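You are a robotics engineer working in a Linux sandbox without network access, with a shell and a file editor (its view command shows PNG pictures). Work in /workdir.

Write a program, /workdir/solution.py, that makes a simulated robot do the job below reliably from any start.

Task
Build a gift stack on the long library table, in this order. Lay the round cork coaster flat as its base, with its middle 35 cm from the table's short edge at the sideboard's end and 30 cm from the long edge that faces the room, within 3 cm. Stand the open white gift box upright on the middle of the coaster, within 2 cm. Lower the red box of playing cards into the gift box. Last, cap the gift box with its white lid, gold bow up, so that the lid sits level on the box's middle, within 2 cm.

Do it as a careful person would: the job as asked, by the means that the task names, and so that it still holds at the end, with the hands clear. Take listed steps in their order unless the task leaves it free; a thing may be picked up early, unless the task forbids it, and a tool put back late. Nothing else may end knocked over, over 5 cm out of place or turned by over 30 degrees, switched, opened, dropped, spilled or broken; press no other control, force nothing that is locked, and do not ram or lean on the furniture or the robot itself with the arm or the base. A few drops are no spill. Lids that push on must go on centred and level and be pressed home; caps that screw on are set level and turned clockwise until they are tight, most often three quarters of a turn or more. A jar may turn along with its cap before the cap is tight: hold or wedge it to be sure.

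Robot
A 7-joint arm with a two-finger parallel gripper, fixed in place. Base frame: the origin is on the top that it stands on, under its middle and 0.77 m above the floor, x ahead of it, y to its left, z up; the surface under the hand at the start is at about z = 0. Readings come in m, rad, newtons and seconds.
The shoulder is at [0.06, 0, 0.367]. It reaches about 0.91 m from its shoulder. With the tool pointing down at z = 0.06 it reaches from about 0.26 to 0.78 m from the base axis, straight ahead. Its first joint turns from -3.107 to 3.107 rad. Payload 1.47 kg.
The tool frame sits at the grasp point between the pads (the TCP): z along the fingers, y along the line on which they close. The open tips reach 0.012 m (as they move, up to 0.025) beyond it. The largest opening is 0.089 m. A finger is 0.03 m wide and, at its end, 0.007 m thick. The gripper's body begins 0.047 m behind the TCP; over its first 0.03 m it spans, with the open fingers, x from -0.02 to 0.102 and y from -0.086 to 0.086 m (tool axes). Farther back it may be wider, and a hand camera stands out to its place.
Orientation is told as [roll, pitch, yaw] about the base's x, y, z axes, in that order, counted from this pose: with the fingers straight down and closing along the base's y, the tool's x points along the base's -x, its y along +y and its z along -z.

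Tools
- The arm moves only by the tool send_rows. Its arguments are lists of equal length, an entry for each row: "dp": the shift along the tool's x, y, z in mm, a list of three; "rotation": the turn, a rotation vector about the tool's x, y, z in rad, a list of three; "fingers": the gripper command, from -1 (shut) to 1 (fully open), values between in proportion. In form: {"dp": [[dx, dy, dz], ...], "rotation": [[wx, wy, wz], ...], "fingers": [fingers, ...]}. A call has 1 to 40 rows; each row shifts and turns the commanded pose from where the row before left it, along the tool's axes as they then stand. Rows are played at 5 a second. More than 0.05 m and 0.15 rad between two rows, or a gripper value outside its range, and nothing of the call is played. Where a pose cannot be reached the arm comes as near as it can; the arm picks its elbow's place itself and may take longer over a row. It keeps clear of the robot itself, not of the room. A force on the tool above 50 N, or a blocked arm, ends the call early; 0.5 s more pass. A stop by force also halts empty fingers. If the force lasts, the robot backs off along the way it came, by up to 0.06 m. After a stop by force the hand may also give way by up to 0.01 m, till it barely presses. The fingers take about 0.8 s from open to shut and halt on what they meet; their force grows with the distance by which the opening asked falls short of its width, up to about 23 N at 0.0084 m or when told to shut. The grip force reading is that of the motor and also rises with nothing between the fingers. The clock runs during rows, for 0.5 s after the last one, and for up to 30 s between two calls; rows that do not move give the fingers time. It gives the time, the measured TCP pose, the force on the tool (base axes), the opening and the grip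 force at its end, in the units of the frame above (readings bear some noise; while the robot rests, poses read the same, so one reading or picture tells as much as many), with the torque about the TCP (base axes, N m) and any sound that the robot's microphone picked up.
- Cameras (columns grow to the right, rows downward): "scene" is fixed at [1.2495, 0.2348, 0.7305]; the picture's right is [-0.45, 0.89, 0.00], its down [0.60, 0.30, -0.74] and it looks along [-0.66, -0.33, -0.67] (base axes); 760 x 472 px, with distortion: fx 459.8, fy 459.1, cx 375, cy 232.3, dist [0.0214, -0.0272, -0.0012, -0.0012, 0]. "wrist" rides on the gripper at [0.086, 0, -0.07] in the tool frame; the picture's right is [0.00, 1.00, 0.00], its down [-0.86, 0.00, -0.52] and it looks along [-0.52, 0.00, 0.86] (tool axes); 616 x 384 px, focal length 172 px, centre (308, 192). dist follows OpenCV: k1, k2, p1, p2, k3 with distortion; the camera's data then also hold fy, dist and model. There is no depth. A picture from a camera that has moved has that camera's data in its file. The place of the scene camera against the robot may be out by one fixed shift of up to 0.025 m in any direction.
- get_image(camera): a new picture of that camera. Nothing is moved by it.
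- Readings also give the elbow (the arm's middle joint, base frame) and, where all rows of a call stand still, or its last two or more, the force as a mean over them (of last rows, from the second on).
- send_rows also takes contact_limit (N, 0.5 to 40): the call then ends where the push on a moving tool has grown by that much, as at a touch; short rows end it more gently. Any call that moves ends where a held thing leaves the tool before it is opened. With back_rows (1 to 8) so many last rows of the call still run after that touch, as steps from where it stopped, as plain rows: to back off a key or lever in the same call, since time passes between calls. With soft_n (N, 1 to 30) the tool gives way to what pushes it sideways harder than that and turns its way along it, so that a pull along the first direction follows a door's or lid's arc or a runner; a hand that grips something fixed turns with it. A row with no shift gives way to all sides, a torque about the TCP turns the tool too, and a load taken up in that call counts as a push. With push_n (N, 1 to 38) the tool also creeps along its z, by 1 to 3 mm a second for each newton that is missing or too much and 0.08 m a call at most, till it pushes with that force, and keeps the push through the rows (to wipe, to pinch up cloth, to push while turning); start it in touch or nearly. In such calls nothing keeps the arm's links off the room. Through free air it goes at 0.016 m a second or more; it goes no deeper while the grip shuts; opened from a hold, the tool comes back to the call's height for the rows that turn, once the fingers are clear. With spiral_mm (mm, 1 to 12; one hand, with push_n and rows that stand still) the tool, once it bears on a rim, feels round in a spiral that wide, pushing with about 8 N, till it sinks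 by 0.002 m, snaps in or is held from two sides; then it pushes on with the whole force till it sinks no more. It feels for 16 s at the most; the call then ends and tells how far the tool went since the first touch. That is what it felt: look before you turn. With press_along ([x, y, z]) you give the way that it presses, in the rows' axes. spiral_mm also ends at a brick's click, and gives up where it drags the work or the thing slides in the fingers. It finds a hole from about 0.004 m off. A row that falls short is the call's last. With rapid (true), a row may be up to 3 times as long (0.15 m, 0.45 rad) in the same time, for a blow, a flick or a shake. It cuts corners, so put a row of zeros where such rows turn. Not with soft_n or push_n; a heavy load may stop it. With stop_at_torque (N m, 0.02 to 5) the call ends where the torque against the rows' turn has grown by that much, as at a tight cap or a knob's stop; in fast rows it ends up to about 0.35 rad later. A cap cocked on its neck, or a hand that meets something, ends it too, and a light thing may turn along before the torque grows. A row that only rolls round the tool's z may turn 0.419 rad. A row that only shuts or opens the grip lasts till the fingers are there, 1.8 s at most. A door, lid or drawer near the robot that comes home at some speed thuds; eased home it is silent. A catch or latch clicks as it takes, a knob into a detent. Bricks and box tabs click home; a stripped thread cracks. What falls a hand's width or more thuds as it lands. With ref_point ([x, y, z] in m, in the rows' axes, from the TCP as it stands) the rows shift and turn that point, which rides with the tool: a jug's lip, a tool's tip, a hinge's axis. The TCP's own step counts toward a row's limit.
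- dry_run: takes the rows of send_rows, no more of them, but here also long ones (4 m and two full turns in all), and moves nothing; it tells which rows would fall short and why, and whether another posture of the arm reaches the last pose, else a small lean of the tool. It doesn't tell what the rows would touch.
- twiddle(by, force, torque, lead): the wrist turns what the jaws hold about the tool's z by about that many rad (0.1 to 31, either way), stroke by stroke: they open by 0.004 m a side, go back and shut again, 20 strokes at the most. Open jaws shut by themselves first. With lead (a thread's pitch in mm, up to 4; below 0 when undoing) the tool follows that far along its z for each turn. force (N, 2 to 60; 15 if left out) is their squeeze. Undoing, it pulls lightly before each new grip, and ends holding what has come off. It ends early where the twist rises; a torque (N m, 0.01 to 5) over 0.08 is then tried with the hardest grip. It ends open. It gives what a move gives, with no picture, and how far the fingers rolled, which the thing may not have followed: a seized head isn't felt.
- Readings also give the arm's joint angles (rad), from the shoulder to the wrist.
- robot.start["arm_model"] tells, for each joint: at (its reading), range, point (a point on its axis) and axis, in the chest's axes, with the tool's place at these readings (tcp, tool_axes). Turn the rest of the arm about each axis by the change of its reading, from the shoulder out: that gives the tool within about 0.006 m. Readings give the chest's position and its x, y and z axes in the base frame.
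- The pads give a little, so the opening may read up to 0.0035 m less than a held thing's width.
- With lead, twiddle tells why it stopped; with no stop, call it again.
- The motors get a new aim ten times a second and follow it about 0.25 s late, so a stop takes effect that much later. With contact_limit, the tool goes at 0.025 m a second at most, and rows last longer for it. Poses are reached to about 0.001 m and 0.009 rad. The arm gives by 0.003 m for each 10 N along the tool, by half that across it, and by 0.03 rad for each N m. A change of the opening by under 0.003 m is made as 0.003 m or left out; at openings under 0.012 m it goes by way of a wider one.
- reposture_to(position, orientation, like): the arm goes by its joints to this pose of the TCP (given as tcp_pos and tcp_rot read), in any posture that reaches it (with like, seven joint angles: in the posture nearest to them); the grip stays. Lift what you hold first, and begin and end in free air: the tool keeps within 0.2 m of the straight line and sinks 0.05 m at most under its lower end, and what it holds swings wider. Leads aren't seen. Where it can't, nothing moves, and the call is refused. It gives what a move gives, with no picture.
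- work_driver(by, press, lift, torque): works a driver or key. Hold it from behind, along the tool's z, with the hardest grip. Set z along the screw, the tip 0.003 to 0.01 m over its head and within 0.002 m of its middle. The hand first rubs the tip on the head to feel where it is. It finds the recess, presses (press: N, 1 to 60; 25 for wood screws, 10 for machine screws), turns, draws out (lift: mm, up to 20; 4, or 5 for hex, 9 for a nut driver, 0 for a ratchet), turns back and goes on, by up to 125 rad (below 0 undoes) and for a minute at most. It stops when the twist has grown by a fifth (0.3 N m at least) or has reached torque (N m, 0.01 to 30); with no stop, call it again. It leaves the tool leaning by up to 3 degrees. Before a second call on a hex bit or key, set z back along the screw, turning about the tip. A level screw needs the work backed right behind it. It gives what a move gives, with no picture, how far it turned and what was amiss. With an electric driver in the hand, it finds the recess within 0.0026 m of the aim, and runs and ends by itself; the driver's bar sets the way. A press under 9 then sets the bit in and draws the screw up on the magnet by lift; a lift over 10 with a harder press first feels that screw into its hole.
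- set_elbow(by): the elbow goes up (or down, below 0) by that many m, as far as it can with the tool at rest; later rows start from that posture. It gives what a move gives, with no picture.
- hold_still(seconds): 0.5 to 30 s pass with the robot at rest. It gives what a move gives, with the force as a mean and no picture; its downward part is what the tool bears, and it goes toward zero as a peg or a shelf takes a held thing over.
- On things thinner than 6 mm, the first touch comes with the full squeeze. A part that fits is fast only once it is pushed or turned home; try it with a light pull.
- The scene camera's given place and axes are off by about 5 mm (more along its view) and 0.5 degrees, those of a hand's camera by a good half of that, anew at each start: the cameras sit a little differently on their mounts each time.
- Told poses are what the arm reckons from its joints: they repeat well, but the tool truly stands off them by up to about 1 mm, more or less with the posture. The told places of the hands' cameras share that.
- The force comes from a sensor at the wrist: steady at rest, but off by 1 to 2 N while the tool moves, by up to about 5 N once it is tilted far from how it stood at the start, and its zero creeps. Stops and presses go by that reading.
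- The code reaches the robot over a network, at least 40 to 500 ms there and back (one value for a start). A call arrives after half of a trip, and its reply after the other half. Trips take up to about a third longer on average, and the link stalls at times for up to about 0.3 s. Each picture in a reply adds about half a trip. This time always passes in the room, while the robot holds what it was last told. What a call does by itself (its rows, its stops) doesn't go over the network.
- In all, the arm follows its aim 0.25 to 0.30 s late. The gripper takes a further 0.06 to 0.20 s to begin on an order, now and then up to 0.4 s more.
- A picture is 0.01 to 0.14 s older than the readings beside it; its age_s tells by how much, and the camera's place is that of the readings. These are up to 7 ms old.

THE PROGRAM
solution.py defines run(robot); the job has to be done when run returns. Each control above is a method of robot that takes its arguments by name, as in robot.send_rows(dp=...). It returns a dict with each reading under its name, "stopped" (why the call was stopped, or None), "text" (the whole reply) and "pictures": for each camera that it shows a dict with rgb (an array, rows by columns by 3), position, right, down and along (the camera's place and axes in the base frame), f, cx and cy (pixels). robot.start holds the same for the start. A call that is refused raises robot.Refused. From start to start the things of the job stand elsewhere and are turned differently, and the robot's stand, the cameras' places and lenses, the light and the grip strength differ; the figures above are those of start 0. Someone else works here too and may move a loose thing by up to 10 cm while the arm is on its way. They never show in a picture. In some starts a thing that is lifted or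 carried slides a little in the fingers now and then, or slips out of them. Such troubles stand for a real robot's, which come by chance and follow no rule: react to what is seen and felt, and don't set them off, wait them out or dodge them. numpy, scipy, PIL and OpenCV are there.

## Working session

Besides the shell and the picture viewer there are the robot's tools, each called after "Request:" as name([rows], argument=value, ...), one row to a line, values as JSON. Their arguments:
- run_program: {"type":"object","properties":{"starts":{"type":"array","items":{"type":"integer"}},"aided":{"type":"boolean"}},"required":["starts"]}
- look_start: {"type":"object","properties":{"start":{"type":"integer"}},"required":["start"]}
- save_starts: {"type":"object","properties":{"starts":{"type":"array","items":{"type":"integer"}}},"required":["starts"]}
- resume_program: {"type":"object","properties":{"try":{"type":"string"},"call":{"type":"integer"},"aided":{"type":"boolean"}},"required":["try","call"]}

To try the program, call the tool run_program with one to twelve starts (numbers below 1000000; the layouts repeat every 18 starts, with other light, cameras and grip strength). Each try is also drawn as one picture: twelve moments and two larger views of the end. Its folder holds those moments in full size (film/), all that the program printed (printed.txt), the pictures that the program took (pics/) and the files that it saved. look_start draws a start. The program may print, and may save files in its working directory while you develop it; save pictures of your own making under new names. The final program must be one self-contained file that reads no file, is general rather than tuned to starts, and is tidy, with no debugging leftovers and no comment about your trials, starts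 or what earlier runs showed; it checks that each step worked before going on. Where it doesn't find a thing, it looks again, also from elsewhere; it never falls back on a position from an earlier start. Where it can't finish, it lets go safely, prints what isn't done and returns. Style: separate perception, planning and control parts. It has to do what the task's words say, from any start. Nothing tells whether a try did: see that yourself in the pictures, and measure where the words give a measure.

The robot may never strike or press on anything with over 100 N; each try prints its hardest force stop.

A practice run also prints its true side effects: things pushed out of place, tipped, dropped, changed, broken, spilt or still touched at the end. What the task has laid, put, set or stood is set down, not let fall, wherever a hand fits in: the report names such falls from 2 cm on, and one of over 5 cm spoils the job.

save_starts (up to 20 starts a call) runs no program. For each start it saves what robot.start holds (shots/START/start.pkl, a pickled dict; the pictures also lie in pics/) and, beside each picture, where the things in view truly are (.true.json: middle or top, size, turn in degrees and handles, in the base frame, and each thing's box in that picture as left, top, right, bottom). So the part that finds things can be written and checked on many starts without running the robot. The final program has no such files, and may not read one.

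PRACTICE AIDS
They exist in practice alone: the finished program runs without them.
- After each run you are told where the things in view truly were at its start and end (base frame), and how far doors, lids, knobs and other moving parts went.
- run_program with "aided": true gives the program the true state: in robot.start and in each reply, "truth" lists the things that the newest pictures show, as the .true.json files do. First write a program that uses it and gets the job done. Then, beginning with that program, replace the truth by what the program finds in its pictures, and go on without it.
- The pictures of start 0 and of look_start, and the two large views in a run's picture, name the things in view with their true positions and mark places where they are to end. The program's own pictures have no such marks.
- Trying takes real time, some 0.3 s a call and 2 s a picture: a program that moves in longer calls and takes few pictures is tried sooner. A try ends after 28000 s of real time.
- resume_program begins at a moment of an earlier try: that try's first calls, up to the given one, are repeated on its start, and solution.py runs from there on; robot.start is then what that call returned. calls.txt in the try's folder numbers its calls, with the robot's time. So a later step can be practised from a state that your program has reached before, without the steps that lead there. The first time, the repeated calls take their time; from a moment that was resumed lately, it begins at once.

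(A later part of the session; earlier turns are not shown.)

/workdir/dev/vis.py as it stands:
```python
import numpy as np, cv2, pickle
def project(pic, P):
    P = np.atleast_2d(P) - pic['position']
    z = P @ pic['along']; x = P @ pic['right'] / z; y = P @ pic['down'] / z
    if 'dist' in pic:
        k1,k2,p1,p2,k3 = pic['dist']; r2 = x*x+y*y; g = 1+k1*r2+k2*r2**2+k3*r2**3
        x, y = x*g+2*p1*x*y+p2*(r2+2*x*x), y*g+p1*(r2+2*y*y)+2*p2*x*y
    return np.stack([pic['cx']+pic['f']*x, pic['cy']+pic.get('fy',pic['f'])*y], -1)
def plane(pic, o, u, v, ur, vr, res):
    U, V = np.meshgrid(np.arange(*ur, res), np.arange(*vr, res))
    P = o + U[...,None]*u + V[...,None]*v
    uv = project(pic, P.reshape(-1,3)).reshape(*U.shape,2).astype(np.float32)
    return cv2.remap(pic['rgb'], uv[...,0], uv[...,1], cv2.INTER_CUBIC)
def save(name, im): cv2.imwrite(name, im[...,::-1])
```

Request:
run_program(starts=[18,19,20,21,22,23,24,25,26,27,28,29], aided=true)

```text
start 18: the program ran to its end; ended at 19 s after 16 calls; force stops 0; side effects: none; picture: runs/007_start18/film.png
truly, at the start (base frame, m): coaster middle [0.594, 0.054, 0.003], turned -3.0 degrees; left part of the library table top [0.67, -0.25, 0.0], turned 0.0 degrees; gift box middle [0.755, -0.12, 0.049], turned -16.0 degrees; pack of cards middle [0.48, -0.232, 0.01], turned -29.0 degrees; box lid middle [0.731, -0.354, 0.026], turned -102.0 degrees; spray bottle trigger middle [0.452, -0.588, 0.225], turned to -0.0 degrees (shut 0.0, open 20.0); water bowl middle [0.35, -0.39, 0.034], turned 180.0 degrees; pillar candle middle [0.17, -0.39, 0.06], turned 180.0 degrees; jar candle middle [0.2, -0.21, 0.045], turned 180.0 degrees; spray bottle middle [0.42, -0.57, 0.135], turned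 150.0 degrees; succulent middle [0.24, -0.55, 0.053], turned 180.0 degrees; door key middle [0.1, -0.27, 0.001], turned 30.0 degrees; bud vase middle [0.04, -0.36, 0.075], turned 180.0 degrees; glass vase middle [0.07, -0.54, 0.11], turned 180.0 degrees
truly, at the end (base frame, m): coaster middle [0.594, 0.054, 0.003], turned -3.0 degrees; left part of the library table top [0.67, -0.25, 0.0], turned 0.0 degrees; gift box middle [0.755, -0.12, 0.049], turned -16.0 degrees; pack of cards middle [0.48, -0.232, 0.01], turned -29.0 degrees; box lid middle [0.731, -0.354, 0.026], turned -102.0 degrees; water bowl middle [0.35, -0.39, 0.034], turned 180.0 degrees; jar candle middle [0.2, -0.21, 0.045], turned 180.0 degrees; pillar candle middle [0.17, -0.39, 0.06], turned 180.0 degrees; spray bottle trigger middle [0.452, -0.588, 0.225], turned to -0.0 degrees (shut 0.0, open 20.0); spray bottle middle [0.42, -0.57, 0.135], turned 150.0 degrees; door key middle [0.1, -0.27, 0.001], turned 30.0 degrees; radio tuning knob middle [0.648, -0.497, 0.056], turned to 0.0 degrees (shut 0.0, open 270.0); radio volume knob middle [0.694, -0.504, 0.056], turned to 0.0 degrees (shut 0.0, open 270.0); succulent middle [0.24, -0.55, 0.053], turned 180.0 degrees
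truly, parts that move: spray bottle trigger turns from 0 (shut) to 20 (open) degrees: -0 at the start, -0 to -0 on the way, -0 at the end; radio tuning knob turns from 0 (shut) to 270 (open) degrees: 0 at the start, 0 to 0 on the way, 0 at the end; radio volume knob turns from 0 (shut) to 270 (open) degrees: 0 at the start, 0 to 0 on the way, 0 at the end
look-at [ 0.5311 -0.1254  0.    ] -0.2602497999748979

start 19: the program ran to its end; ended at 22 s after 16 calls; force stops 0; side effects: none; picture: runs/007_start19/film.png
truly, at the start (base frame, m): coaster middle [0.373, 0.057, 0.003], turned -177.0 degrees; left part of the library table top [0.62, -0.25, 0.0], turned 0.0 degrees; gift box middle [0.716, 0.069, 0.049], turned -59.0 degrees; pack of cards middle [0.433, -0.353, 0.01], turned 19.0 degrees; box lid middle [0.736, -0.325, 0.026], turned 163.0 degrees
truly, at the end (base frame, m): coaster middle [0.373, 0.057, 0.003], turned -177.0 degrees; left part of the library table top [0.62, -0.25, 0.0], turned 0.0 degrees; gift box middle [0.716, 0.069, 0.049], turned -59.0 degrees; pack of cards middle [0.433, -0.353, 0.01], turned 19.0 degrees; box lid middle [0.736, -0.325, 0.026], turned 163.0 degrees; water bowl middle [0.3, -0.39, 0.034], turned 180.0 degrees; spray bottle trigger middle [0.402, -0.588, 0.225], turned to -0.0 degrees (shut 0.0, open 20.0); spray bottle middle [0.37, -0.57, 0.135], turned 150.0 degrees; radio tuning knob middle [0.598, -0.497, 0.056], turned to 0.0 degrees (shut 0.0, open 270.0); pillar candle middle [0.12, -0.39, 0.06], turned 180.0 degrees; radio volume knob middle [0.644, -0.504, 0.056], turned to 0.0 degrees (shut 0.0, open 270.0); succulent middle [0.19, -0.55, 0.053], turned 180.0 degrees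; door key middle [0.05, -0.27, 0.001], turned 30.0 degrees; radio middle [0.688, -0.562, 0.096], turned 172.0 degrees; bud vase middle [-0.01, -0.36, 0.075], turned 180.0 degrees
truly, parts that move: radio tuning knob turns from 0 (shut) to 270 (open) degrees: 0 at the start, 0 to 0 on the way, 0 at the end; radio volume knob turns from 0 (shut) to 270 (open) degrees: 0 at the start, 0 to 0 on the way, 0 at the end; spray bottle trigger turns from 0 (shut) to 20 (open) degrees: -0 at the start, -0 to -0 on the way, -0 at the end
look-at [ 0.3995 -0.099   0.    ] -0.28376665948442253

start 20: the program ran to its end; ended at 22 s after 16 calls; force stops 0; side effects: none; picture: runs/007_start20/film.png
truly, at the start (base frame, m): coaster middle [0.492, -0.074, 0.003], turned -110.0 degrees; left part of the library table top [0.67, -0.25, 0.0], turned 0.0 degrees; gift box middle [0.715, 0.006, 0.049], turned -164.0 degrees; pack of cards middle [0.618, -0.306, 0.01], turned -106.0 degrees; box lid middle [0.825, -0.189, 0.026], turned 129.0 degrees; jar candle middle [0.2, -0.21, 0.045], turned 180.0 degrees
truly, at the end (base frame, m): coaster middle [0.492, -0.074, 0.003], turned -110.0 degrees; left part of the library table top [0.67, -0.25, 0.0], turned 0.0 degrees; gift box middle [0.715, 0.006, 0.049], turned -164.0 degrees; pack of cards middle [0.618, -0.306, 0.01], turned -106.0 degrees; box lid middle [0.825, -0.189, 0.026], turned 129.0 degrees; radio tuning knob middle [0.648, -0.497, 0.056], turned to 0.0 degrees (shut 0.0, open 270.0); water bowl middle [0.35, -0.39, 0.034], turned 180.0 degrees; radio volume knob middle [0.694, -0.504, 0.056], turned to 0.0 degrees (shut 0.0, open 270.0); spray bottle trigger middle [0.452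, -0.588, 0.225], turned to -0.0 degrees (shut 0.0, open 20.0); spray bottle middle [0.42, -0.57, 0.135], turned 150.0 degrees; radio middle [0.738, -0.562, 0.096], turned 172.0 degrees; jar candle middle [0.2, -0.21, 0.045], turned 180.0 degrees; pillar candle middle [0.17, -0.39, 0.06], turned 180.0 degrees
truly, parts that move: spray bottle trigger turns from 0 (shut) to 20 (open) degrees: -0 at the start, -0 to -0 on the way, -0 at the end; radio tuning knob turns from 0 (shut) to 270 (open) degrees: 0 at the start, 0 to 0 on the way, 0 at the end; radio volume knob turns from 0 (shut) to 270 (open) degrees: 0 at the start, 0 to 0 on the way, 0 at the end
look-at [ 0.4462 -0.1048  0.    ] -0.2649519077222124

start 21: the program ran to its end; ended at 26 s after 16 calls; force stops 0; side effects: none; picture: runs/007_start21/film.png
truly, at the start (base frame, m): coaster middle [0.592, 0.051, 0.003], turned 148.0 degrees; left part of the library table top [0.67, -0.2, 0.0], turned 0.0 degrees; gift box middle [0.815, -0.014, 0.049], turned 26.0 degrees; pack of cards middle [0.505, -0.29, 0.01], turned 117.0 degrees; box lid middle [0.8, -0.226, 0.026], turned -19.0 degrees; spray bottle trigger middle [0.452, -0.538, 0.225], turned to -0.0 degrees (shut 0.0, open 20.0); water bowl middle [0.35, -0.34, 0.034], turned 180.0 degrees; jar candle middle [0.2, -0.16, 0.045], turned 180.0 degrees; spray bottle middle [0.42, -0.52, 0.135], turned 150.0 degrees; pillar candle middle [0.17, -0.34, 0.06], turned 180.0 degrees; radio tuning knob middle [0.648, -0.447, 0.056], turned to 0.0 degrees (shut 0.0, open 270.0)
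truly, at the end (base frame, m): coaster middle [0.592, 0.051, 0.003], turned 148.0 degrees; left part of the library table top [0.67, -0.2, 0.0], turned 0.0 degrees; gift box middle [0.815, -0.014, 0.049], turned 26.0 degrees; pack of cards middle [0.505, -0.29, 0.01], turned 117.0 degrees; box lid middle [0.8, -0.226, 0.026], turned -19.0 degrees; water bowl middle [0.35, -0.34, 0.034], turned 180.0 degrees; spray bottle trigger middle [0.452, -0.538, 0.225], turned to -0.0 degrees (shut 0.0, open 20.0); spray bottle middle [0.42, -0.52, 0.135], turned 150.0 degrees; radio tuning knob middle [0.648, -0.447, 0.056], turned to 0.0 degrees (shut 0.0, open 270.0); jar candle middle [0.2, -0.16, 0.045], turned 180.0 degrees; pillar candle middle [0.17, -0.34, 0.06], turned 180.0 degrees; radio volume knob middle [0.694, -0.454, 0.056], turned to 0.0 degrees (shut 0.0, open 270.0); succulent middle [0.24, -0.5, 0.053], turned 180.0 degrees; radio middle [0.738, -0.512, 0.096], turned 172.0 degrees; door key middle [0.1, -0.22, 0.001], turned 30.0 degrees
truly, parts that move: spray bottle trigger turns from 0 (shut) to 20 (open) degrees: -0 at the start, -0 to -0 on the way, -0 at the end; radio tuning knob turns from 0 (shut) to 270 (open) degrees: 0 at the start, 0 to 0 on the way, 0 at the end; radio volume knob turns from 0 (shut) to 270 (open) degrees: 0 at the start, 0 to 0 on the way, 0 at the end
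look-at [ 0.5263 -0.0413  0.    ] -0.08843388827072741

start 22: the program ran to its end; ended at 29 s after 16 calls; force stops 0; side effects: none; picture: runs/007_start22/film.png
truly, at the start (base frame, m): coaster middle [0.603, 0.109, 0.003], turned 172.0 degrees; left part of the library table top [0.67, -0.2, 0.0], turned 0.0 degrees; gift box middle [0.822, 0.099, 0.049], turned 44.0 degrees; pack of cards middle [0.533, -0.279, 0.01], turned 119.0 degrees; box lid middle [0.795, -0.219, 0.026], turned 4.0 degrees
truly, at the end (base frame, m): coaster middle [0.603, 0.109, 0.003], turned 172.0 degrees; left part of the library table top [0.67, -0.2, 0.0], turned 0.0 degrees; gift box middle [0.822, 0.099, 0.049], turned 44.0 degrees; pack of cards middle [0.533, -0.279, 0.01], turned 119.0 degrees; box lid middle [0.795, -0.219, 0.026], turned 4.0 degrees; water bowl middle [0.35, -0.34, 0.034], turned -180.0 degrees; spray bottle trigger middle [0.452, -0.538, 0.225], turned to -0.0 degrees (shut 0.0, open 20.0); spray bottle middle [0.42, -0.52, 0.135], turned 150.0 degrees; radio tuning knob middle [0.648, -0.447, 0.056], turned to 0.0 degrees (shut 0.0, open 270.0); radio volume knob middle [0.694, -0.454, 0.056], turned to 0.0 degrees (shut 0.0, open 270.0); jar candle middle [0.2, -0.16, 0.045], turned 180.0 degrees; pillar candle middle [0.17, -0.34, 0.06], turned -180.0 degrees; radio middle [0.738, -0.512, 0.096], turned 172.0 degrees; succulent middle [0.24, -0.5, 0.053], turned 180.0 degrees
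truly, parts that move: radio volume knob turns from 0 (shut) to 270 (open) degrees: 0 at the start, 0 to 0 on the way, 0 at the end; radio tuning knob turns from 0 (shut) to 270 (open) degrees: 0 at the start, 0 to 0 on the way, 0 at the end; spray bottle trigger turns from 0 (shut) to 20 (open) degrees: -0 at the start, -0 to -0 on the way, -0 at the end
look-at [0.4882 0.0336 0.    ] 0.07836517305158927

start 23: the program ran to its end; ended at 27 s after 16 calls; force stops 0; side effects: none; picture: runs/007_start23/film.png
truly, at the start (base frame, m): coaster middle [0.619, -0.007, 0.003], turned -34.0 degrees; left part of the library table top [0.67, -0.2, 0.0], turned 0.0 degrees; gift box middle [0.786, 0.141, 0.049], turned 82.0 degrees; pack of cards middle [0.476, -0.321, 0.01], turned -177.0 degrees; box lid middle [0.733, -0.322, 0.026], turned -167.0 degrees
truly, at the end (base frame, m): coaster middle [0.619, -0.007, 0.003], turned -34.0 degrees; left part of the library table top [0.67, -0.2, 0.0], turned 0.0 degrees; gift box middle [0.786, 0.141, 0.049], turned 82.0 degrees; pack of cards middle [0.476, -0.321, 0.01], turned -177.0 degrees; box lid middle [0.733, -0.322, 0.026], turned -167.0 degrees; water bowl middle [0.35, -0.34, 0.034], turned 180.0 degrees; spray bottle trigger middle [0.452, -0.538, 0.225], turned to -0.0 degrees (shut 0.0, open 20.0); spray bottle middle [0.42, -0.52, 0.135], turned 150.0 degrees; pillar candle middle [0.17, -0.34, 0.06], turned 180.0 degrees; radio tuning knob middle [0.648, -0.447, 0.056], turned to 0.0 degrees (shut 0.0, open 270.0); jar candle middle [0.2, -0.16, 0.045], turned 180.0 degrees; succulent middle [0.24, -0.5, 0.053], turned 180.0 degrees; radio volume knob middle [0.694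, -0.454, 0.056], turned to 0.0 degrees (shut 0.0, open 270.0); door key middle [0.1, -0.22, 0.001], turned 30.0 degrees; radio middle [0.738, -0.512, 0.096], turned 172.0 degrees; bud vase middle [0.04, -0.31, 0.075], turned 180.0 degrees
truly, parts that move: radio tuning knob turns from 0 (shut) to 270 (open) degrees: 0 at the start, 0 to 0 on the way, 0 at the end; radio volume knob turns from 0 (shut) to 270 (open) degrees: 0 at the start, 0 to 0 on the way, 0 at the end; spray bottle trigger turns from 0 (shut) to 20 (open) degrees: -0 at the start, -0 to -0 on the way, -0 at the end
look-at [ 0.4725 -0.021   0.    ] -0.050932268463330786

start 24: the program ran to its end; ended at 31 s after 16 calls; force stops 0; side effects: none; picture: runs/007_start24/film.png
truly, at the start (base frame, m): coaster middle [0.735, 0.094, 0.003], turned -137.0 degrees; left part of the library table top [0.67, -0.2, 0.0], turned 0.0 degrees; gift box middle [0.797, -0.125, 0.049], turned -98.0 degrees; pack of cards middle [0.477, -0.191, 0.01], turned -3.0 degrees; box lid middle [0.724, -0.361, 0.026], turned -88.0 degrees
truly, at the end (base frame, m): coaster middle [0.735, 0.094, 0.003], turned -137.0 degrees; left part of the library table top [0.67, -0.2, 0.0], turned 0.0 degrees; gift box middle [0.797, -0.125, 0.049], turned -98.0 degrees; pack of cards middle [0.477, -0.191, 0.01], turned -3.0 degrees; box lid middle [0.724, -0.361, 0.026], turned -88.0 degrees; water bowl middle [0.35, -0.34, 0.034], turned -180.0 degrees; jar candle middle [0.2, -0.16, 0.045], turned 180.0 degrees; pillar candle middle [0.17, -0.34, 0.06], turned -180.0 degrees; spray bottle trigger middle [0.452, -0.538, 0.225], turned to -0.0 degrees (shut 0.0, open 20.0); spray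 bottle middle [0.42, -0.52, 0.135], turned 150.0 degrees; door key middle [0.1, -0.22, 0.001], turned 30.0 degrees; radio tuning knob middle [0.648, -0.447, 0.056], turned to 0.0 degrees (shut 0.0, open 270.0); succulent middle [0.24, -0.5, 0.053], turned 180.0 degrees; radio volume knob middle [0.694, -0.454, 0.056], turned to 0.0 degrees (shut 0.0, open 270.0); bud vase middle [0.04, -0.31, 0.075], turned -180.0 degrees
truly, parts that move: radio tuning knob turns from 0 (shut) to 270 (open) degrees: 0 at the start, 0 to 0 on the way, 0 at the end; radio volume knob turns from 0 (shut) to 270 (open) degrees: 0 at the start, 0 to 0 on the way, 0 at the end; spray bottle trigger turns from 0 (shut) to 20 (open) degrees: -0 at the start, -0 to -0 on the way, -0 at the end
look-at [ 0.5001 -0.0755  0.    ] -0.16999315071237134

start 25: the program ran to its end; ended at 29 s after 16 calls; force stops 0; side effects: none; picture: runs/007_start25/film.png
truly, at the start (base frame, m): coaster middle [0.445, 0.015, 0.003], turned -1.0 degrees; left part of the library table top [0.67, -0.25, 0.0], turned 0.0 degrees; gift box middle [0.79, -0.021, 0.049], turned -170.0 degrees; pack of cards middle [0.609, -0.426, 0.01], turned -30.0 degrees; box lid middle [0.853, -0.291, 0.026], turned 127.0 degrees; pillar candle middle [0.17, -0.39, 0.06], turned 180.0 degrees; water bowl middle [0.35, -0.39, 0.034], turned 180.0 degrees; spray bottle trigger middle [0.452, -0.588, 0.225], turned to -0.0 degrees (shut 0.0, open 20.0); jar candle middle [0.2, -0.21, 0.045], turned 180.0 degrees; spray bottle middle [0.42, -0.57, 0.135], turned 150.0 degrees; succulent middle [0.24, -0.55, 0.053], turned 180.0 degrees; bud vase middle [0.04, -0.36, 0.075], turned 180.0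 degrees; door key middle [0.1, -0.27, 0.001], turned 30.0 degrees; glass vase middle [0.07, -0.54, 0.11], turned 180.0 degrees
truly, at the end (base frame, m): coaster middle [0.445, 0.015, 0.003], turned -1.0 degrees; left part of the library table top [0.67, -0.25, 0.0], turned 0.0 degrees; gift box middle [0.79, -0.021, 0.049], turned -170.0 degrees; pack of cards middle [0.609, -0.426, 0.01], turned -30.0 degrees; box lid middle [0.853, -0.291, 0.026], turned 127.0 degrees; radio tuning knob middle [0.648, -0.497, 0.056], turned to 0.0 degrees (shut 0.0, open 270.0); spray bottle trigger middle [0.452, -0.588, 0.225], turned to -0.0 degrees (shut 0.0, open 20.0); radio volume knob middle [0.694, -0.504, 0.056], turned to 0.0 degrees (shut 0.0, open 270.0); spray bottle middle [0.42, -0.57, 0.135], turned 150.0 degrees; radio middle [0.738, -0.562, 0.096], turned 172.0 degrees; water bowl middle [0.35, -0.39, 0.034], turned 180.0 degrees; succulent middle [0.24, -0.55, 0.053], turned 180.0 degrees; pillar candle middle [0.17, -0.39, 0.06], turned 180.0 degrees; jar candle middle [0.2, -0.21, 0.045], turned 180.0 degrees
truly, parts that move: spray bottle trigger turns from 0 (shut) to 20 (open) degrees: -0 at the start, -0 to -0 on the way, -0 at the end; radio tuning knob turns from 0 (shut) to 270 (open) degrees: 0 at the start, 0 to 0 on the way, 0 at the end; radio volume knob turns from 0 (shut) to 270 (open) degrees: 0 at the start, 0 to 0 on the way, 0 at the end
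look-at [ 0.4772 -0.1245  0.    ] -0.2899137048574852

start 26: the program ran to its end; ended at 20 s after 16 calls; force stops 0; side effects: none; picture: runs/007_start26/film.png
truly, at the start (base frame, m): coaster middle [0.45, -0.06, 0.003], turned -139.0 degrees; left part of the library table top [0.62, -0.25, 0.0], turned 0.0 degrees; gift box middle [0.779, 0.026, 0.049], turned -67.0 degrees; pack of cards middle [0.373, -0.231, 0.01], turned -83.0 degrees; box lid middle [0.761, -0.199, 0.026], turned 82.0 degrees
truly, at the end (base frame, m): coaster middle [0.45, -0.06, 0.003], turned -139.0 degrees; left part of the library table top [0.62, -0.25, 0.0], turned 0.0 degrees; gift box middle [0.779, 0.026, 0.049], turned -67.0 degrees; pack of cards middle [0.373, -0.231, 0.01], turned -83.0 degrees; box lid middle [0.761, -0.199, 0.026], turned 82.0 degrees; jar candle middle [0.15, -0.21, 0.045], turned 180.0 degrees; water bowl middle [0.3, -0.39, 0.034], turned 180.0 degrees; pillar candle middle [0.12, -0.39, 0.06], turned 180.0 degrees; door key middle [0.05, -0.27, 0.001], turned 30.0 degrees; spray bottle middle [0.37, -0.57, 0.135], turned 150.0 degrees; spray bottle trigger middle [0.402, -0.588, 0.225], turned to -0.0 degrees (shut 0.0, open 20.0); bud vase middle [-0.01, -0.36, 0.075], turned 180.0 degrees; succulent middle [0.19, -0.55, 0.053], turned 180.0 degrees; radio tuning knob middle [0.598, -0.497, 0.056], turned to 0.0 degrees (shut 0.0, open 270.0)
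truly, parts that move: radio tuning knob turns from 0 (shut) to 270 (open) degrees: 0 at the start, 0 to 0 on the way, 0 at the end; radio volume knob turns from 0 (shut) to 270 (open) degrees: 0 at the start, 0 to 0 on the way, 0 at the end; spray bottle trigger turns from 0 (shut) to 20 (open) degrees: -0 at the start, -0 to -0 on the way, -0 at the end
look-at [ 0.352  -0.0697 -0.    ] -0.23423435563657866

start 27: the program ran to its end; ended at 20 s after 16 calls; force stops 0; side effects: none; picture: runs/007_start27/film.png
truly, at the start (base frame, m): coaster middle [0.454, -0.066, 0.003], turned -87.0 degrees; left part of the library table top [0.62, -0.25, 0.0], turned 0.0 degrees; gift box middle [0.792, -0.102, 0.049], turned 86.0 degrees; pack of cards middle [0.388, -0.185, 0.01], turned 86.0 degrees; box lid middle [0.713, -0.292, 0.026], turned 50.0 degrees
truly, at the end (base frame, m): coaster middle [0.454, -0.066, 0.003], turned -87.0 degrees; left part of the library table top [0.62, -0.25, 0.0], turned 0.0 degrees; gift box middle [0.792, -0.102, 0.049], turned 86.0 degrees; pack of cards middle [0.388, -0.185, 0.01], turned 86.0 degrees; box lid middle [0.713, -0.292, 0.026], turned 50.0 degrees; jar candle middle [0.15, -0.21, 0.045], turned 180.0 degrees; water bowl middle [0.3, -0.39, 0.034], turned -180.0 degrees; pillar candle middle [0.12, -0.39, 0.06], turned -180.0 degrees; door key middle [0.05, -0.27, 0.001], turned 30.0 degrees; spray bottle middle [0.37, -0.57, 0.135], turned 150.0 degrees; spray bottle trigger middle [0.402, -0.588, 0.225], turned to -0.0 degrees (shut 0.0, open 20.0); bud vase middle [-0.01, -0.36, 0.075], turned -180.0 degrees; radio tuning knob middle [0.598, -0.497, 0.056], turned to 0.0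 degrees (shut 0.0, open 270.0)
truly, parts that move: radio tuning knob turns from 0 (shut) to 270 (open) degrees: 0 at the start, 0 to 0 on the way, 0 at the end; radio volume knob turns from 0 (shut) to 270 (open) degrees: 0 at the start, 0 to 0 on the way, 0 at the end; spray bottle trigger turns from 0 (shut) to 20 (open) degrees: -0 at the start, -0 to -0 on the way, -0 at the end
look-at [ 0.4808 -0.0961  0.    ] -0.2245205395910307

start 28: the program ran to its end; ended at 26 s after 16 calls; force stops 0; side effects: none; picture: runs/007_start28/film.png
truly, at the start (base frame, m): coaster middle [0.545, 0.074, 0.003], turned 155.0 degrees; left part of the library table top [0.67, -0.15, 0.0], turned 0.0 degrees; gift box middle [0.755, 0.158, 0.049], turned 41.0 degrees; pack of cards middle [0.672, -0.307, 0.01], turned -131.0 degrees; box lid middle [0.856, -0.067, 0.026], turned -54.0 degrees
truly, at the end (base frame, m): coaster middle [0.545, 0.074, 0.003], turned 155.0 degrees; left part of the library table top [0.67, -0.15, 0.0], turned 0.0 degrees; gift box middle [0.755, 0.158, 0.049], turned 41.0 degrees; pack of cards middle [0.672, -0.307, 0.01], turned -131.0 degrees; box lid middle [0.856, -0.067, 0.026], turned -54.0 degrees; radio tuning knob middle [0.648, -0.397, 0.056], turned to 0.0 degrees (shut 0.0, open 270.0); radio volume knob middle [0.694, -0.404, 0.056], turned to 0.0 degrees (shut 0.0, open 270.0); radio middle [0.738, -0.462, 0.096], turned 172.0 degrees; spray bottle trigger middle [0.452, -0.488, 0.225], turned to -0.0 degrees (shut 0.0, open 20.0); spray bottle middle [0.42, -0.47, 0.135], turned 150.0 degrees; water bowl middle [0.35, -0.29, 0.034], turned -180.0 degrees
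truly, parts that move: spray bottle trigger turns from 0 (shut) to 20 (open) degrees: -0 at the start, -0 to -0 on the way, -0 at the end; radio tuning knob turns from 0 (shut) to 270 (open) degrees: 0 at the start, 0 to 0 on the way, 0 at the end; radio volume knob turns from 0 (shut) to 270 (open) degrees: 0 at the start, 0 to 0 on the way, 0 at the end
look-at [ 0.7285 -0.2006  0.    ] -0.2915594690085735

start 29: the program ran to its end; ended at 21 s after 16 calls; force stops 0; side effects: none; picture: runs/007_start29/film.png
truly, at the start (base frame, m): coaster middle [0.482, 0.103, 0.003], turned 178.0 degrees; left part of the library table top [0.67, -0.2, 0.0], turned 0.0 degrees; gift box middle [0.746, 0.011, 0.049], turned 167.0 degrees; pack of cards middle [0.549, -0.357, 0.01], turned 149.0 degrees; box lid middle [0.793, -0.217, 0.026], turned -26.0 degrees; pillar candle middle [0.17, -0.34, 0.06], turned 180.0 degrees; spray bottle trigger middle [0.452, -0.538, 0.225], turned to -0.0 degrees (shut 0.0, open 20.0); water bowl middle [0.35, -0.34, 0.034], turned 180.0 degrees; jar candle middle [0.2, -0.16, 0.045], turned 180.0 degrees; spray bottle middle [0.42, -0.52, 0.135], turned 150.0 degrees; door key middle [0.1, -0.22, 0.001], turned 30.0 degrees; bud vase middle [0.04, -0.31, 0.075], turned 180.0 degrees; succulent middle [0.24, -0.5, 0.053], turned 180.0 degrees; glass vase middle [0.07, -0.49, 0.11], turned 180.0 degrees
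truly, at the end (base frame, m): coaster middle [0.482, 0.103, 0.003], turned 178.0 degrees; left part of the library table top [0.67, -0.2, 0.0], turned 0.0 degrees; gift box middle [0.746, 0.011, 0.049], turned 167.0 degrees; pack of cards middle [0.549, -0.357, 0.01], turned 149.0 degrees; box lid middle [0.793, -0.217, 0.026], turned -26.0 degrees; spray bottle trigger middle [0.452, -0.538, 0.225], turned to -0.0 degrees (shut 0.0, open 20.0); water bowl middle [0.35, -0.34, 0.034], turned 180.0 degrees; spray bottle middle [0.42, -0.52, 0.135], turned 150.0 degrees; radio tuning knob middle [0.648, -0.447, 0.056], turned to 0.0 degrees (shut 0.0, open 270.0); radio volume knob middle [0.694, -0.454, 0.056], turned to 0.0 degrees (shut 0.0, open 270.0); radio middle [0.738, -0.512, 0.096], turned 172.0 degrees; succulent middle [0.24, -0.5, 0.053], turned 180.0 degrees; pillar candle middle [0.17, -0.34, 0.06], turned 180.0 degrees; jar candle middle [0.2, -0.16, 0.045], turned 180.0 degrees
truly, parts that move: spray bottle trigger turns from 0 (shut) to 20 (open) degrees: -0 at the start, -0 to -0 on the way, -0 at the end; radio tuning knob turns from 0 (shut) to 270 (open) degrees: 0 at the start, 0 to 0 on the way, 0 at the end; radio volume knob turns from 0 (shut) to 270 (open) degrees: 0 at the start, 0 to 0 on the way, 0 at the end
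look-at [ 0.4489 -0.0761  0.    ] -0.19322582694862203
```

Request:
run_program(starts=[30,31,32,33,34,35], aided=true)

```text
start 30: the program ran to its end; ended at 22 s after 16 calls; force stops 0; side effects: none; picture: runs/008_start30/film.png
truly, at the start (base frame, m): coaster middle [0.55, 0.14, 0.003], turned 0.0 degrees; left part of the library table top [0.67, -0.15, 0.0], turned 0.0 degrees; gift box middle [0.845, -0.006, 0.049], turned 11.0 degrees; pack of cards middle [0.663, -0.163, 0.01], turned 168.0 degrees; box lid middle [0.811, -0.297, 0.026], turned 174.0 degrees
truly, at the end (base frame, m): coaster middle [0.55, 0.14, 0.003], turned 0.0 degrees; left part of the library table top [0.67, -0.15, 0.0], turned 0.0 degrees; gift box middle [0.845, -0.006, 0.049], turned 11.0 degrees; pack of cards middle [0.663, -0.163, 0.01], turned 168.0 degrees; box lid middle [0.811, -0.297, 0.026], turned 174.0 degrees; radio tuning knob middle [0.648, -0.397, 0.056], turned to 0.0 degrees (shut 0.0, open 270.0); radio volume knob middle [0.694, -0.404, 0.056], turned to 0.0 degrees (shut 0.0, open 270.0); water bowl middle [0.35, -0.29, 0.034], turned 180.0 degrees; radio middle [0.738, -0.462, 0.096], turned 172.0 degrees; spray bottle middle [0.42, -0.47, 0.135], turned 150.0 degrees; jar candle middle [0.2, -0.11, 0.045], turned 180.0 degrees
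truly, parts that move: radio tuning knob turns from 0 (shut) to 270 (open) degrees: 0 at the start, 0 to 0 on the way, 0 at the end; radio volume knob turns from 0 (shut) to 270 (open) degrees: 0 at the start, 0 to 0 on the way, 0 at the end; spray bottle trigger turns from 0 (shut) to 20 (open) degrees: -0 at the start, -0 to -0 on the way, -0 at the end
look-at [0.6045 0.0132 0.    ] 0.02420557968635075

start 31: the program ran to its end; ended at 26 s after 16 calls; force stops 0; side effects: none; picture: runs/008_start31/film.png
truly, at the start (base frame, m): coaster middle [0.422, 0.133, 0.003], turned 5.0 degrees; left part of the library table top [0.67, -0.2, 0.0], turned 0.0 degrees; gift box middle [0.786, 0.06, 0.049], turned 106.0 degrees; pack of cards middle [0.607, -0.274, 0.01], turned 3.0 degrees; box lid middle [0.81, -0.319, 0.026], turned 7.0 degrees; jar candle middle [0.2, -0.16, 0.045], turned 180.0 degrees
truly, at the end (base frame, m): coaster middle [0.422, 0.133, 0.003], turned 5.0 degrees; left part of the library table top [0.67, -0.2, 0.0], turned 0.0 degrees; gift box middle [0.786, 0.06, 0.049], turned 106.0 degrees; pack of cards middle [0.607, -0.274, 0.01], turned 3.0 degrees; box lid middle [0.81, -0.319, 0.026], turned 7.0 degrees; radio tuning knob middle [0.648, -0.447, 0.056], turned to 0.0 degrees (shut 0.0, open 270.0); water bowl middle [0.35, -0.34, 0.034], turned 180.0 degrees; radio volume knob middle [0.694, -0.454, 0.056], turned to 0.0 degrees (shut 0.0, open 270.0); spray bottle middle [0.42, -0.52, 0.135], turned 150.0 degrees; radio middle [0.738, -0.512, 0.096], turned 172.0 degrees; jar candle middle [0.2, -0.16, 0.045], turned 180.0 degrees; pillar candle middle [0.17, -0.34, 0.06], turned 180.0 degrees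; succulent middle [0.24, -0.5, 0.053], turned 180.0 degrees
truly, parts that move: spray bottle trigger turns from 0 (shut) to 20 (open) degrees: -0 at the start, -0 to -0 on the way, -0 at the end; radio tuning knob turns from 0 (shut) to 270 (open) degrees: 0 at the start, 0 to 0 on the way, 0 at the end; radio volume knob turns from 0 (shut) to 270 (open) degrees: 0 at the start, 0 to 0 on the way, 0 at the end
look-at [ 0.4632 -0.1023 -0.    ] -0.2485268469537451

start 32: the program ran to its end; ended at 21 s after 16 calls; force stops 0; side effects: none; picture: runs/008_start32/film.png
truly, at the start (base frame, m): coaster middle [0.388, 0.08, 0.003], turned 22.0 degrees; left part of the library table top [0.62, -0.25, 0.0], turned 0.0 degrees; gift box middle [0.779, -0.115, 0.049], turned -73.0 degrees; pack of cards middle [0.492, -0.336, 0.01], turned 158.0 degrees; box lid middle [0.687, -0.332, 0.026], turned -98.0 degrees
truly, at the end (base frame, m): coaster middle [0.388, 0.08, 0.003], turned 22.0 degrees; left part of the library table top [0.62, -0.25, 0.0], turned 0.0 degrees; gift box middle [0.779, -0.115, 0.049], turned -73.0 degrees; pack of cards middle [0.492, -0.336, 0.01], turned 158.0 degrees; box lid middle [0.687, -0.332, 0.026], turned -98.0 degrees; water bowl middle [0.3, -0.39, 0.034], turned 180.0 degrees; spray bottle trigger middle [0.402, -0.588, 0.225], turned to -0.0 degrees (shut 0.0, open 20.0); radio tuning knob middle [0.598, -0.497, 0.056], turned to 0.0 degrees (shut 0.0, open 270.0); spray bottle middle [0.37, -0.57, 0.135], turned 150.0 degrees; radio volume knob middle [0.644, -0.504, 0.056], turned to 0.0 degrees (shut 0.0, open 270.0); jar candle middle [0.15, -0.21, 0.045], turned 180.0 degrees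; pillar candle middle [0.12, -0.39, 0.06], turned 180.0 degrees; radio middle [0.688, -0.562, 0.096], turned 172.0 degrees; succulent middle [0.19, -0.55, 0.053], turned 180.0 degrees
truly, parts that move: radio tuning knob turns from 0 (shut) to 270 (open) degrees: 0 at the start, 0 to 0 on the way, 0 at the end; radio volume knob turns from 0 (shut) to 270 (open) degrees: 0 at the start, 0 to 0 on the way, 0 at the end; spray bottle trigger turns from 0 (shut) to 20 (open) degrees: -0 at the start, -0 to -0 on the way, -0 at the end
look-at [ 0.4487 -0.1063  0.    ] -0.2668911939107978

start 33: the program ran to its end; ended at 21 s after 16 calls; force stops 0; side effects: none; picture: runs/008_start33/film.png
truly, at the start (base frame, m): coaster middle [0.426, 0.51, 0.003], turned 153.0 degrees; left part of the library table top [0.615, 0.261, 0.0], turned 45.0 degrees; gift box middle [0.608, 0.428, 0.049], turned -115.0 degrees; pack of cards middle [0.436, 0.102, 0.01], turned 48.0 degrees; box lid middle [0.828, 0.271, 0.026], turned 64.0 degrees
truly, at the end (base frame, m): coaster middle [0.426, 0.51, 0.003], turned 153.0 degrees; left part of the library table top [0.615, 0.261, 0.0], turned 45.0 degrees; gift box middle [0.608, 0.428, 0.049], turned -115.0 degrees; pack of cards middle [0.436, 0.102, 0.01], turned 48.0 degrees; box lid middle [0.828, 0.271, 0.026], turned 64.0 degrees; jar candle middle [0.255, -0.042, 0.045], turned -135.0 degrees; water bowl middle [0.488, -0.064, 0.034], turned -135.0 degrees; pillar candle middle [0.361, -0.191, 0.06], turned -135.0 degrees; door key middle [0.226, -0.155, 0.001], turned 75.0 degrees; spray bottle middle [0.665, -0.142, 0.135], turned -165.0 degrees; spray bottle trigger middle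 [0.7, -0.132, 0.225], turned to -0.0 degrees (shut 0.0, open 20.0); bud vase middle [0.247, -0.262, 0.075], turned -135.0 degrees; succulent middle [0.523, -0.255, 0.053], turned -135.0 degrees; radio tuning knob middle [0.774, 0.071, 0.056], turned to 0.0 degrees (shut 0.0, open 270.0)
truly, parts that move: spray bottle trigger turns from 0 (shut) to 20 (open) degrees: -0 at the start, -0 to -0 on the way, -0 at the end; radio tuning knob turns from 0 (shut) to 270 (open) degrees: 0 at the start, 0 to 0 on the way, 0 at the end; radio volume knob turns from 0 (shut) to 270 (open) degrees: 0 at the start, 0 to 0 on the way, 0 at the end
look-at [0.4828 0.223  0.    ] 0.4853582723026126

start 34: the program ran to its end; ended at 20 s after 16 calls; force stops 0; side effects: none; picture: runs/008_start34/film.png
truly, at the start (base frame, m): coaster middle [0.437, 0.41, 0.003], turned 15.0 degrees; left part of the library table top [0.615, 0.261, 0.0], turned 45.0 degrees; gift box middle [0.566, 0.583, 0.049], turned 98.0 degrees; pack of cards middle [0.649, 0.083, 0.01], turned -152.0 degrees; box lid middle [0.829, 0.346, 0.026], turned 22.0 degrees
truly, at the end (base frame, m): coaster middle [0.437, 0.41, 0.003], turned 15.0 degrees; left part of the library table top [0.615, 0.261, 0.0], turned 45.0 degrees; gift box middle [0.566, 0.583, 0.049], turned 98.0 degrees; pack of cards middle [0.649, 0.083, 0.01], turned -152.0 degrees; box lid middle [0.829, 0.346, 0.026], turned 22.0 degrees; spray bottle trigger middle [0.7, -0.132, 0.225], turned to -0.0 degrees (shut 0.0, open 20.0); radio tuning knob middle [0.774, 0.071, 0.056], turned to 0.0 degrees (shut 0.0, open 270.0); water bowl middle [0.488, -0.064, 0.034], turned -135.0 degrees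; spray bottle middle [0.665, -0.142, 0.135], turned -165.0 degrees; radio volume knob middle [0.812, 0.099, 0.056], turned to 0.0 degrees (shut 0.0, open 270.0); radio middle [0.884, 0.089, 0.096], turned -143.0 degrees; succulent middle [0.523, -0.255, 0.053], turned -135.0 degrees; pillar candle middle [0.361, -0.191, 0.06], turned -135.0 degrees; jar candle middle [0.255, -0.042, 0.045], turned -135.0 degrees
truly, parts that move: radio tuning knob turns from 0 (shut) to 270 (open) degrees: 0 at the start, 0 to 0 on the way, 0 at the end; radio volume knob turns from 0 (shut) to 270 (open) degrees: 0 at the start, 0 to 0 on the way, 0 at the end; spray bottle trigger turns from 0 (shut) to 20 (open) degrees: -0 at the start, -0 to -0 on the way, -0 at the end
look-at [0.5314 0.2835 0.    ] 0.5414503498162121

start 35: the program ran to its end; ended at 21 s after 16 calls; force stops 0; side effects: none; picture: runs/008_start35/film.png
truly, at the start (base frame, m): coaster middle [0.355, -0.036, 0.003], turned -133.0 degrees; left part of the library table top [0.62, -0.25, 0.0], turned 0.0 degrees; gift box middle [0.828, -0.106, 0.049], turned 110.0 degrees; pack of cards middle [0.404, -0.241, 0.01], turned -2.0 degrees; box lid middle [0.773, -0.342, 0.026], turned 10.0 degrees
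truly, at the end (base frame, m): coaster middle [0.355, -0.036, 0.003], turned -133.0 degrees; left part of the library table top [0.62, -0.25, 0.0], turned 0.0 degrees; gift box middle [0.828, -0.106, 0.049], turned 110.0 degrees; pack of cards middle [0.404, -0.241, 0.01], turned -2.0 degrees; box lid middle [0.773, -0.342, 0.026], turned 10.0 degrees; water bowl middle [0.3, -0.39, 0.034], turned 180.0 degrees; jar candle middle [0.15, -0.21, 0.045], turned 180.0 degrees; pillar candle middle [0.12, -0.39, 0.06], turned 180.0 degrees; door key middle [0.05, -0.27, 0.001], turned 30.0 degrees; spray bottle middle [0.37, -0.57, 0.135], turned 150.0 degrees; spray bottle trigger middle [0.402, -0.588, 0.225], turned to -0.0 degrees (shut 0.0, open 20.0); radio tuning knob middle [0.598, -0.497, 0.056], turned to 0.0 degrees (shut 0.0, open 270.0); succulent middle [0.19, -0.55, 0.053], turned 180.0 degrees; bud vase middle [-0.01, -0.36, 0.075], turned 180.0 degrees; radio volume knob middle [0.644, -0.504, 0.056], turned to 0.0 degrees (shut 0.0, open 270.0)
truly, parts that move: radio tuning knob turns from 0 (shut) to 270 (open) degrees: 0 at the start, 0 to 0 on the way, 0 at the end; radio volume knob turns from 0 (shut) to 270 (open) degrees: 0 at the start, 0 to 0 on the way, 0 at the end; spray bottle trigger turns from 0 (shut) to 20 (open) degrees: -0 at the start, -0 to -0 on the way, -0 at the end
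look-at [ 0.3943 -0.1028  0.    ] -0.2982429237592502
```

Request:
save_starts(starts=[100,101,102,103,104,105,106,107,108,109,110,111,112,113,114,115,116,117,118,119])

```text
shots/100: start.pkl, pics/000_scene.true.json, pics/000_wrist.true.json
shots/101: start.pkl, pics/000_scene.true.json, pics/000_wrist.true.json
shots/102: start.pkl, pics/000_scene.true.json, pics/000_wrist.true.json
shots/103: start.pkl, pics/000_scene.true.json, pics/000_wrist.true.json
shots/104: start.pkl, pics/000_scene.true.json, pics/000_wrist.true.json
shots/105: start.pkl, pics/000_scene.true.json, pics/000_wrist.true.json
shots/106: start.pkl, pics/000_scene.true.json, pics/000_wrist.true.json
shots/107: start.pkl, pics/000_scene.true.json, pics/000_wrist.true.json
shots/108: start.pkl, pics/000_scene.true.json, pics/000_wrist.true.json
shots/109: start.pkl, pics/000_scene.true.json, pics/000_wrist.true.json
shots/110: start.pkl, pics/000_scene.true.json, pics/000_wrist.true.json
shots/111: start.pkl, pics/000_scene.true.json, pics/000_wrist.true.json
shots/112: start.pkl, pics/000_scene.true.json, pics/000_wrist.true.json
shots/113: start.pkl, pics/000_scene.true.json, pics/000_wrist.true.json
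shots/114: start.pkl, pics/000_scene.true.json, pics/000_wrist.true.json
shots/115: start.pkl, pics/000_scene.true.json, pics/000_wrist.true.json
shots/116: start.pkl, pics/000_scene.true.json, pics/000_wrist.true.json
shots/117: start.pkl, pics/000_scene.true.json, pics/000_wrist.true.json
shots/118: start.pkl, pics/000_scene.true.json, pics/000_wrist.true.json
shots/119: start.pkl, pics/000_scene.true.json, pics/000_wrist.true.json
```

```bash
cd /workdir; python3 - <<'EOF'
import sys,glob; sys.path.insert(0,'dev')
from vis import *
rows=[]
for d in ['007_start21','007_start26','007_start28','008_start33']:
    S = pickle.load(open(f'runs/{d}/shots.pkl','rb'))
    W=[s['pic']['rgb'] for s in S if s['cam']=='wrist' and s['tag']=='survey']
    rows.append(np.hstack(W))
save('/tmp/z2.png', cv2.resize(np.vstack(rows),None,fx=.8,fy=.8,interpolation=cv2.INTER_AREA))
EOF
```

```text
(no output)
```

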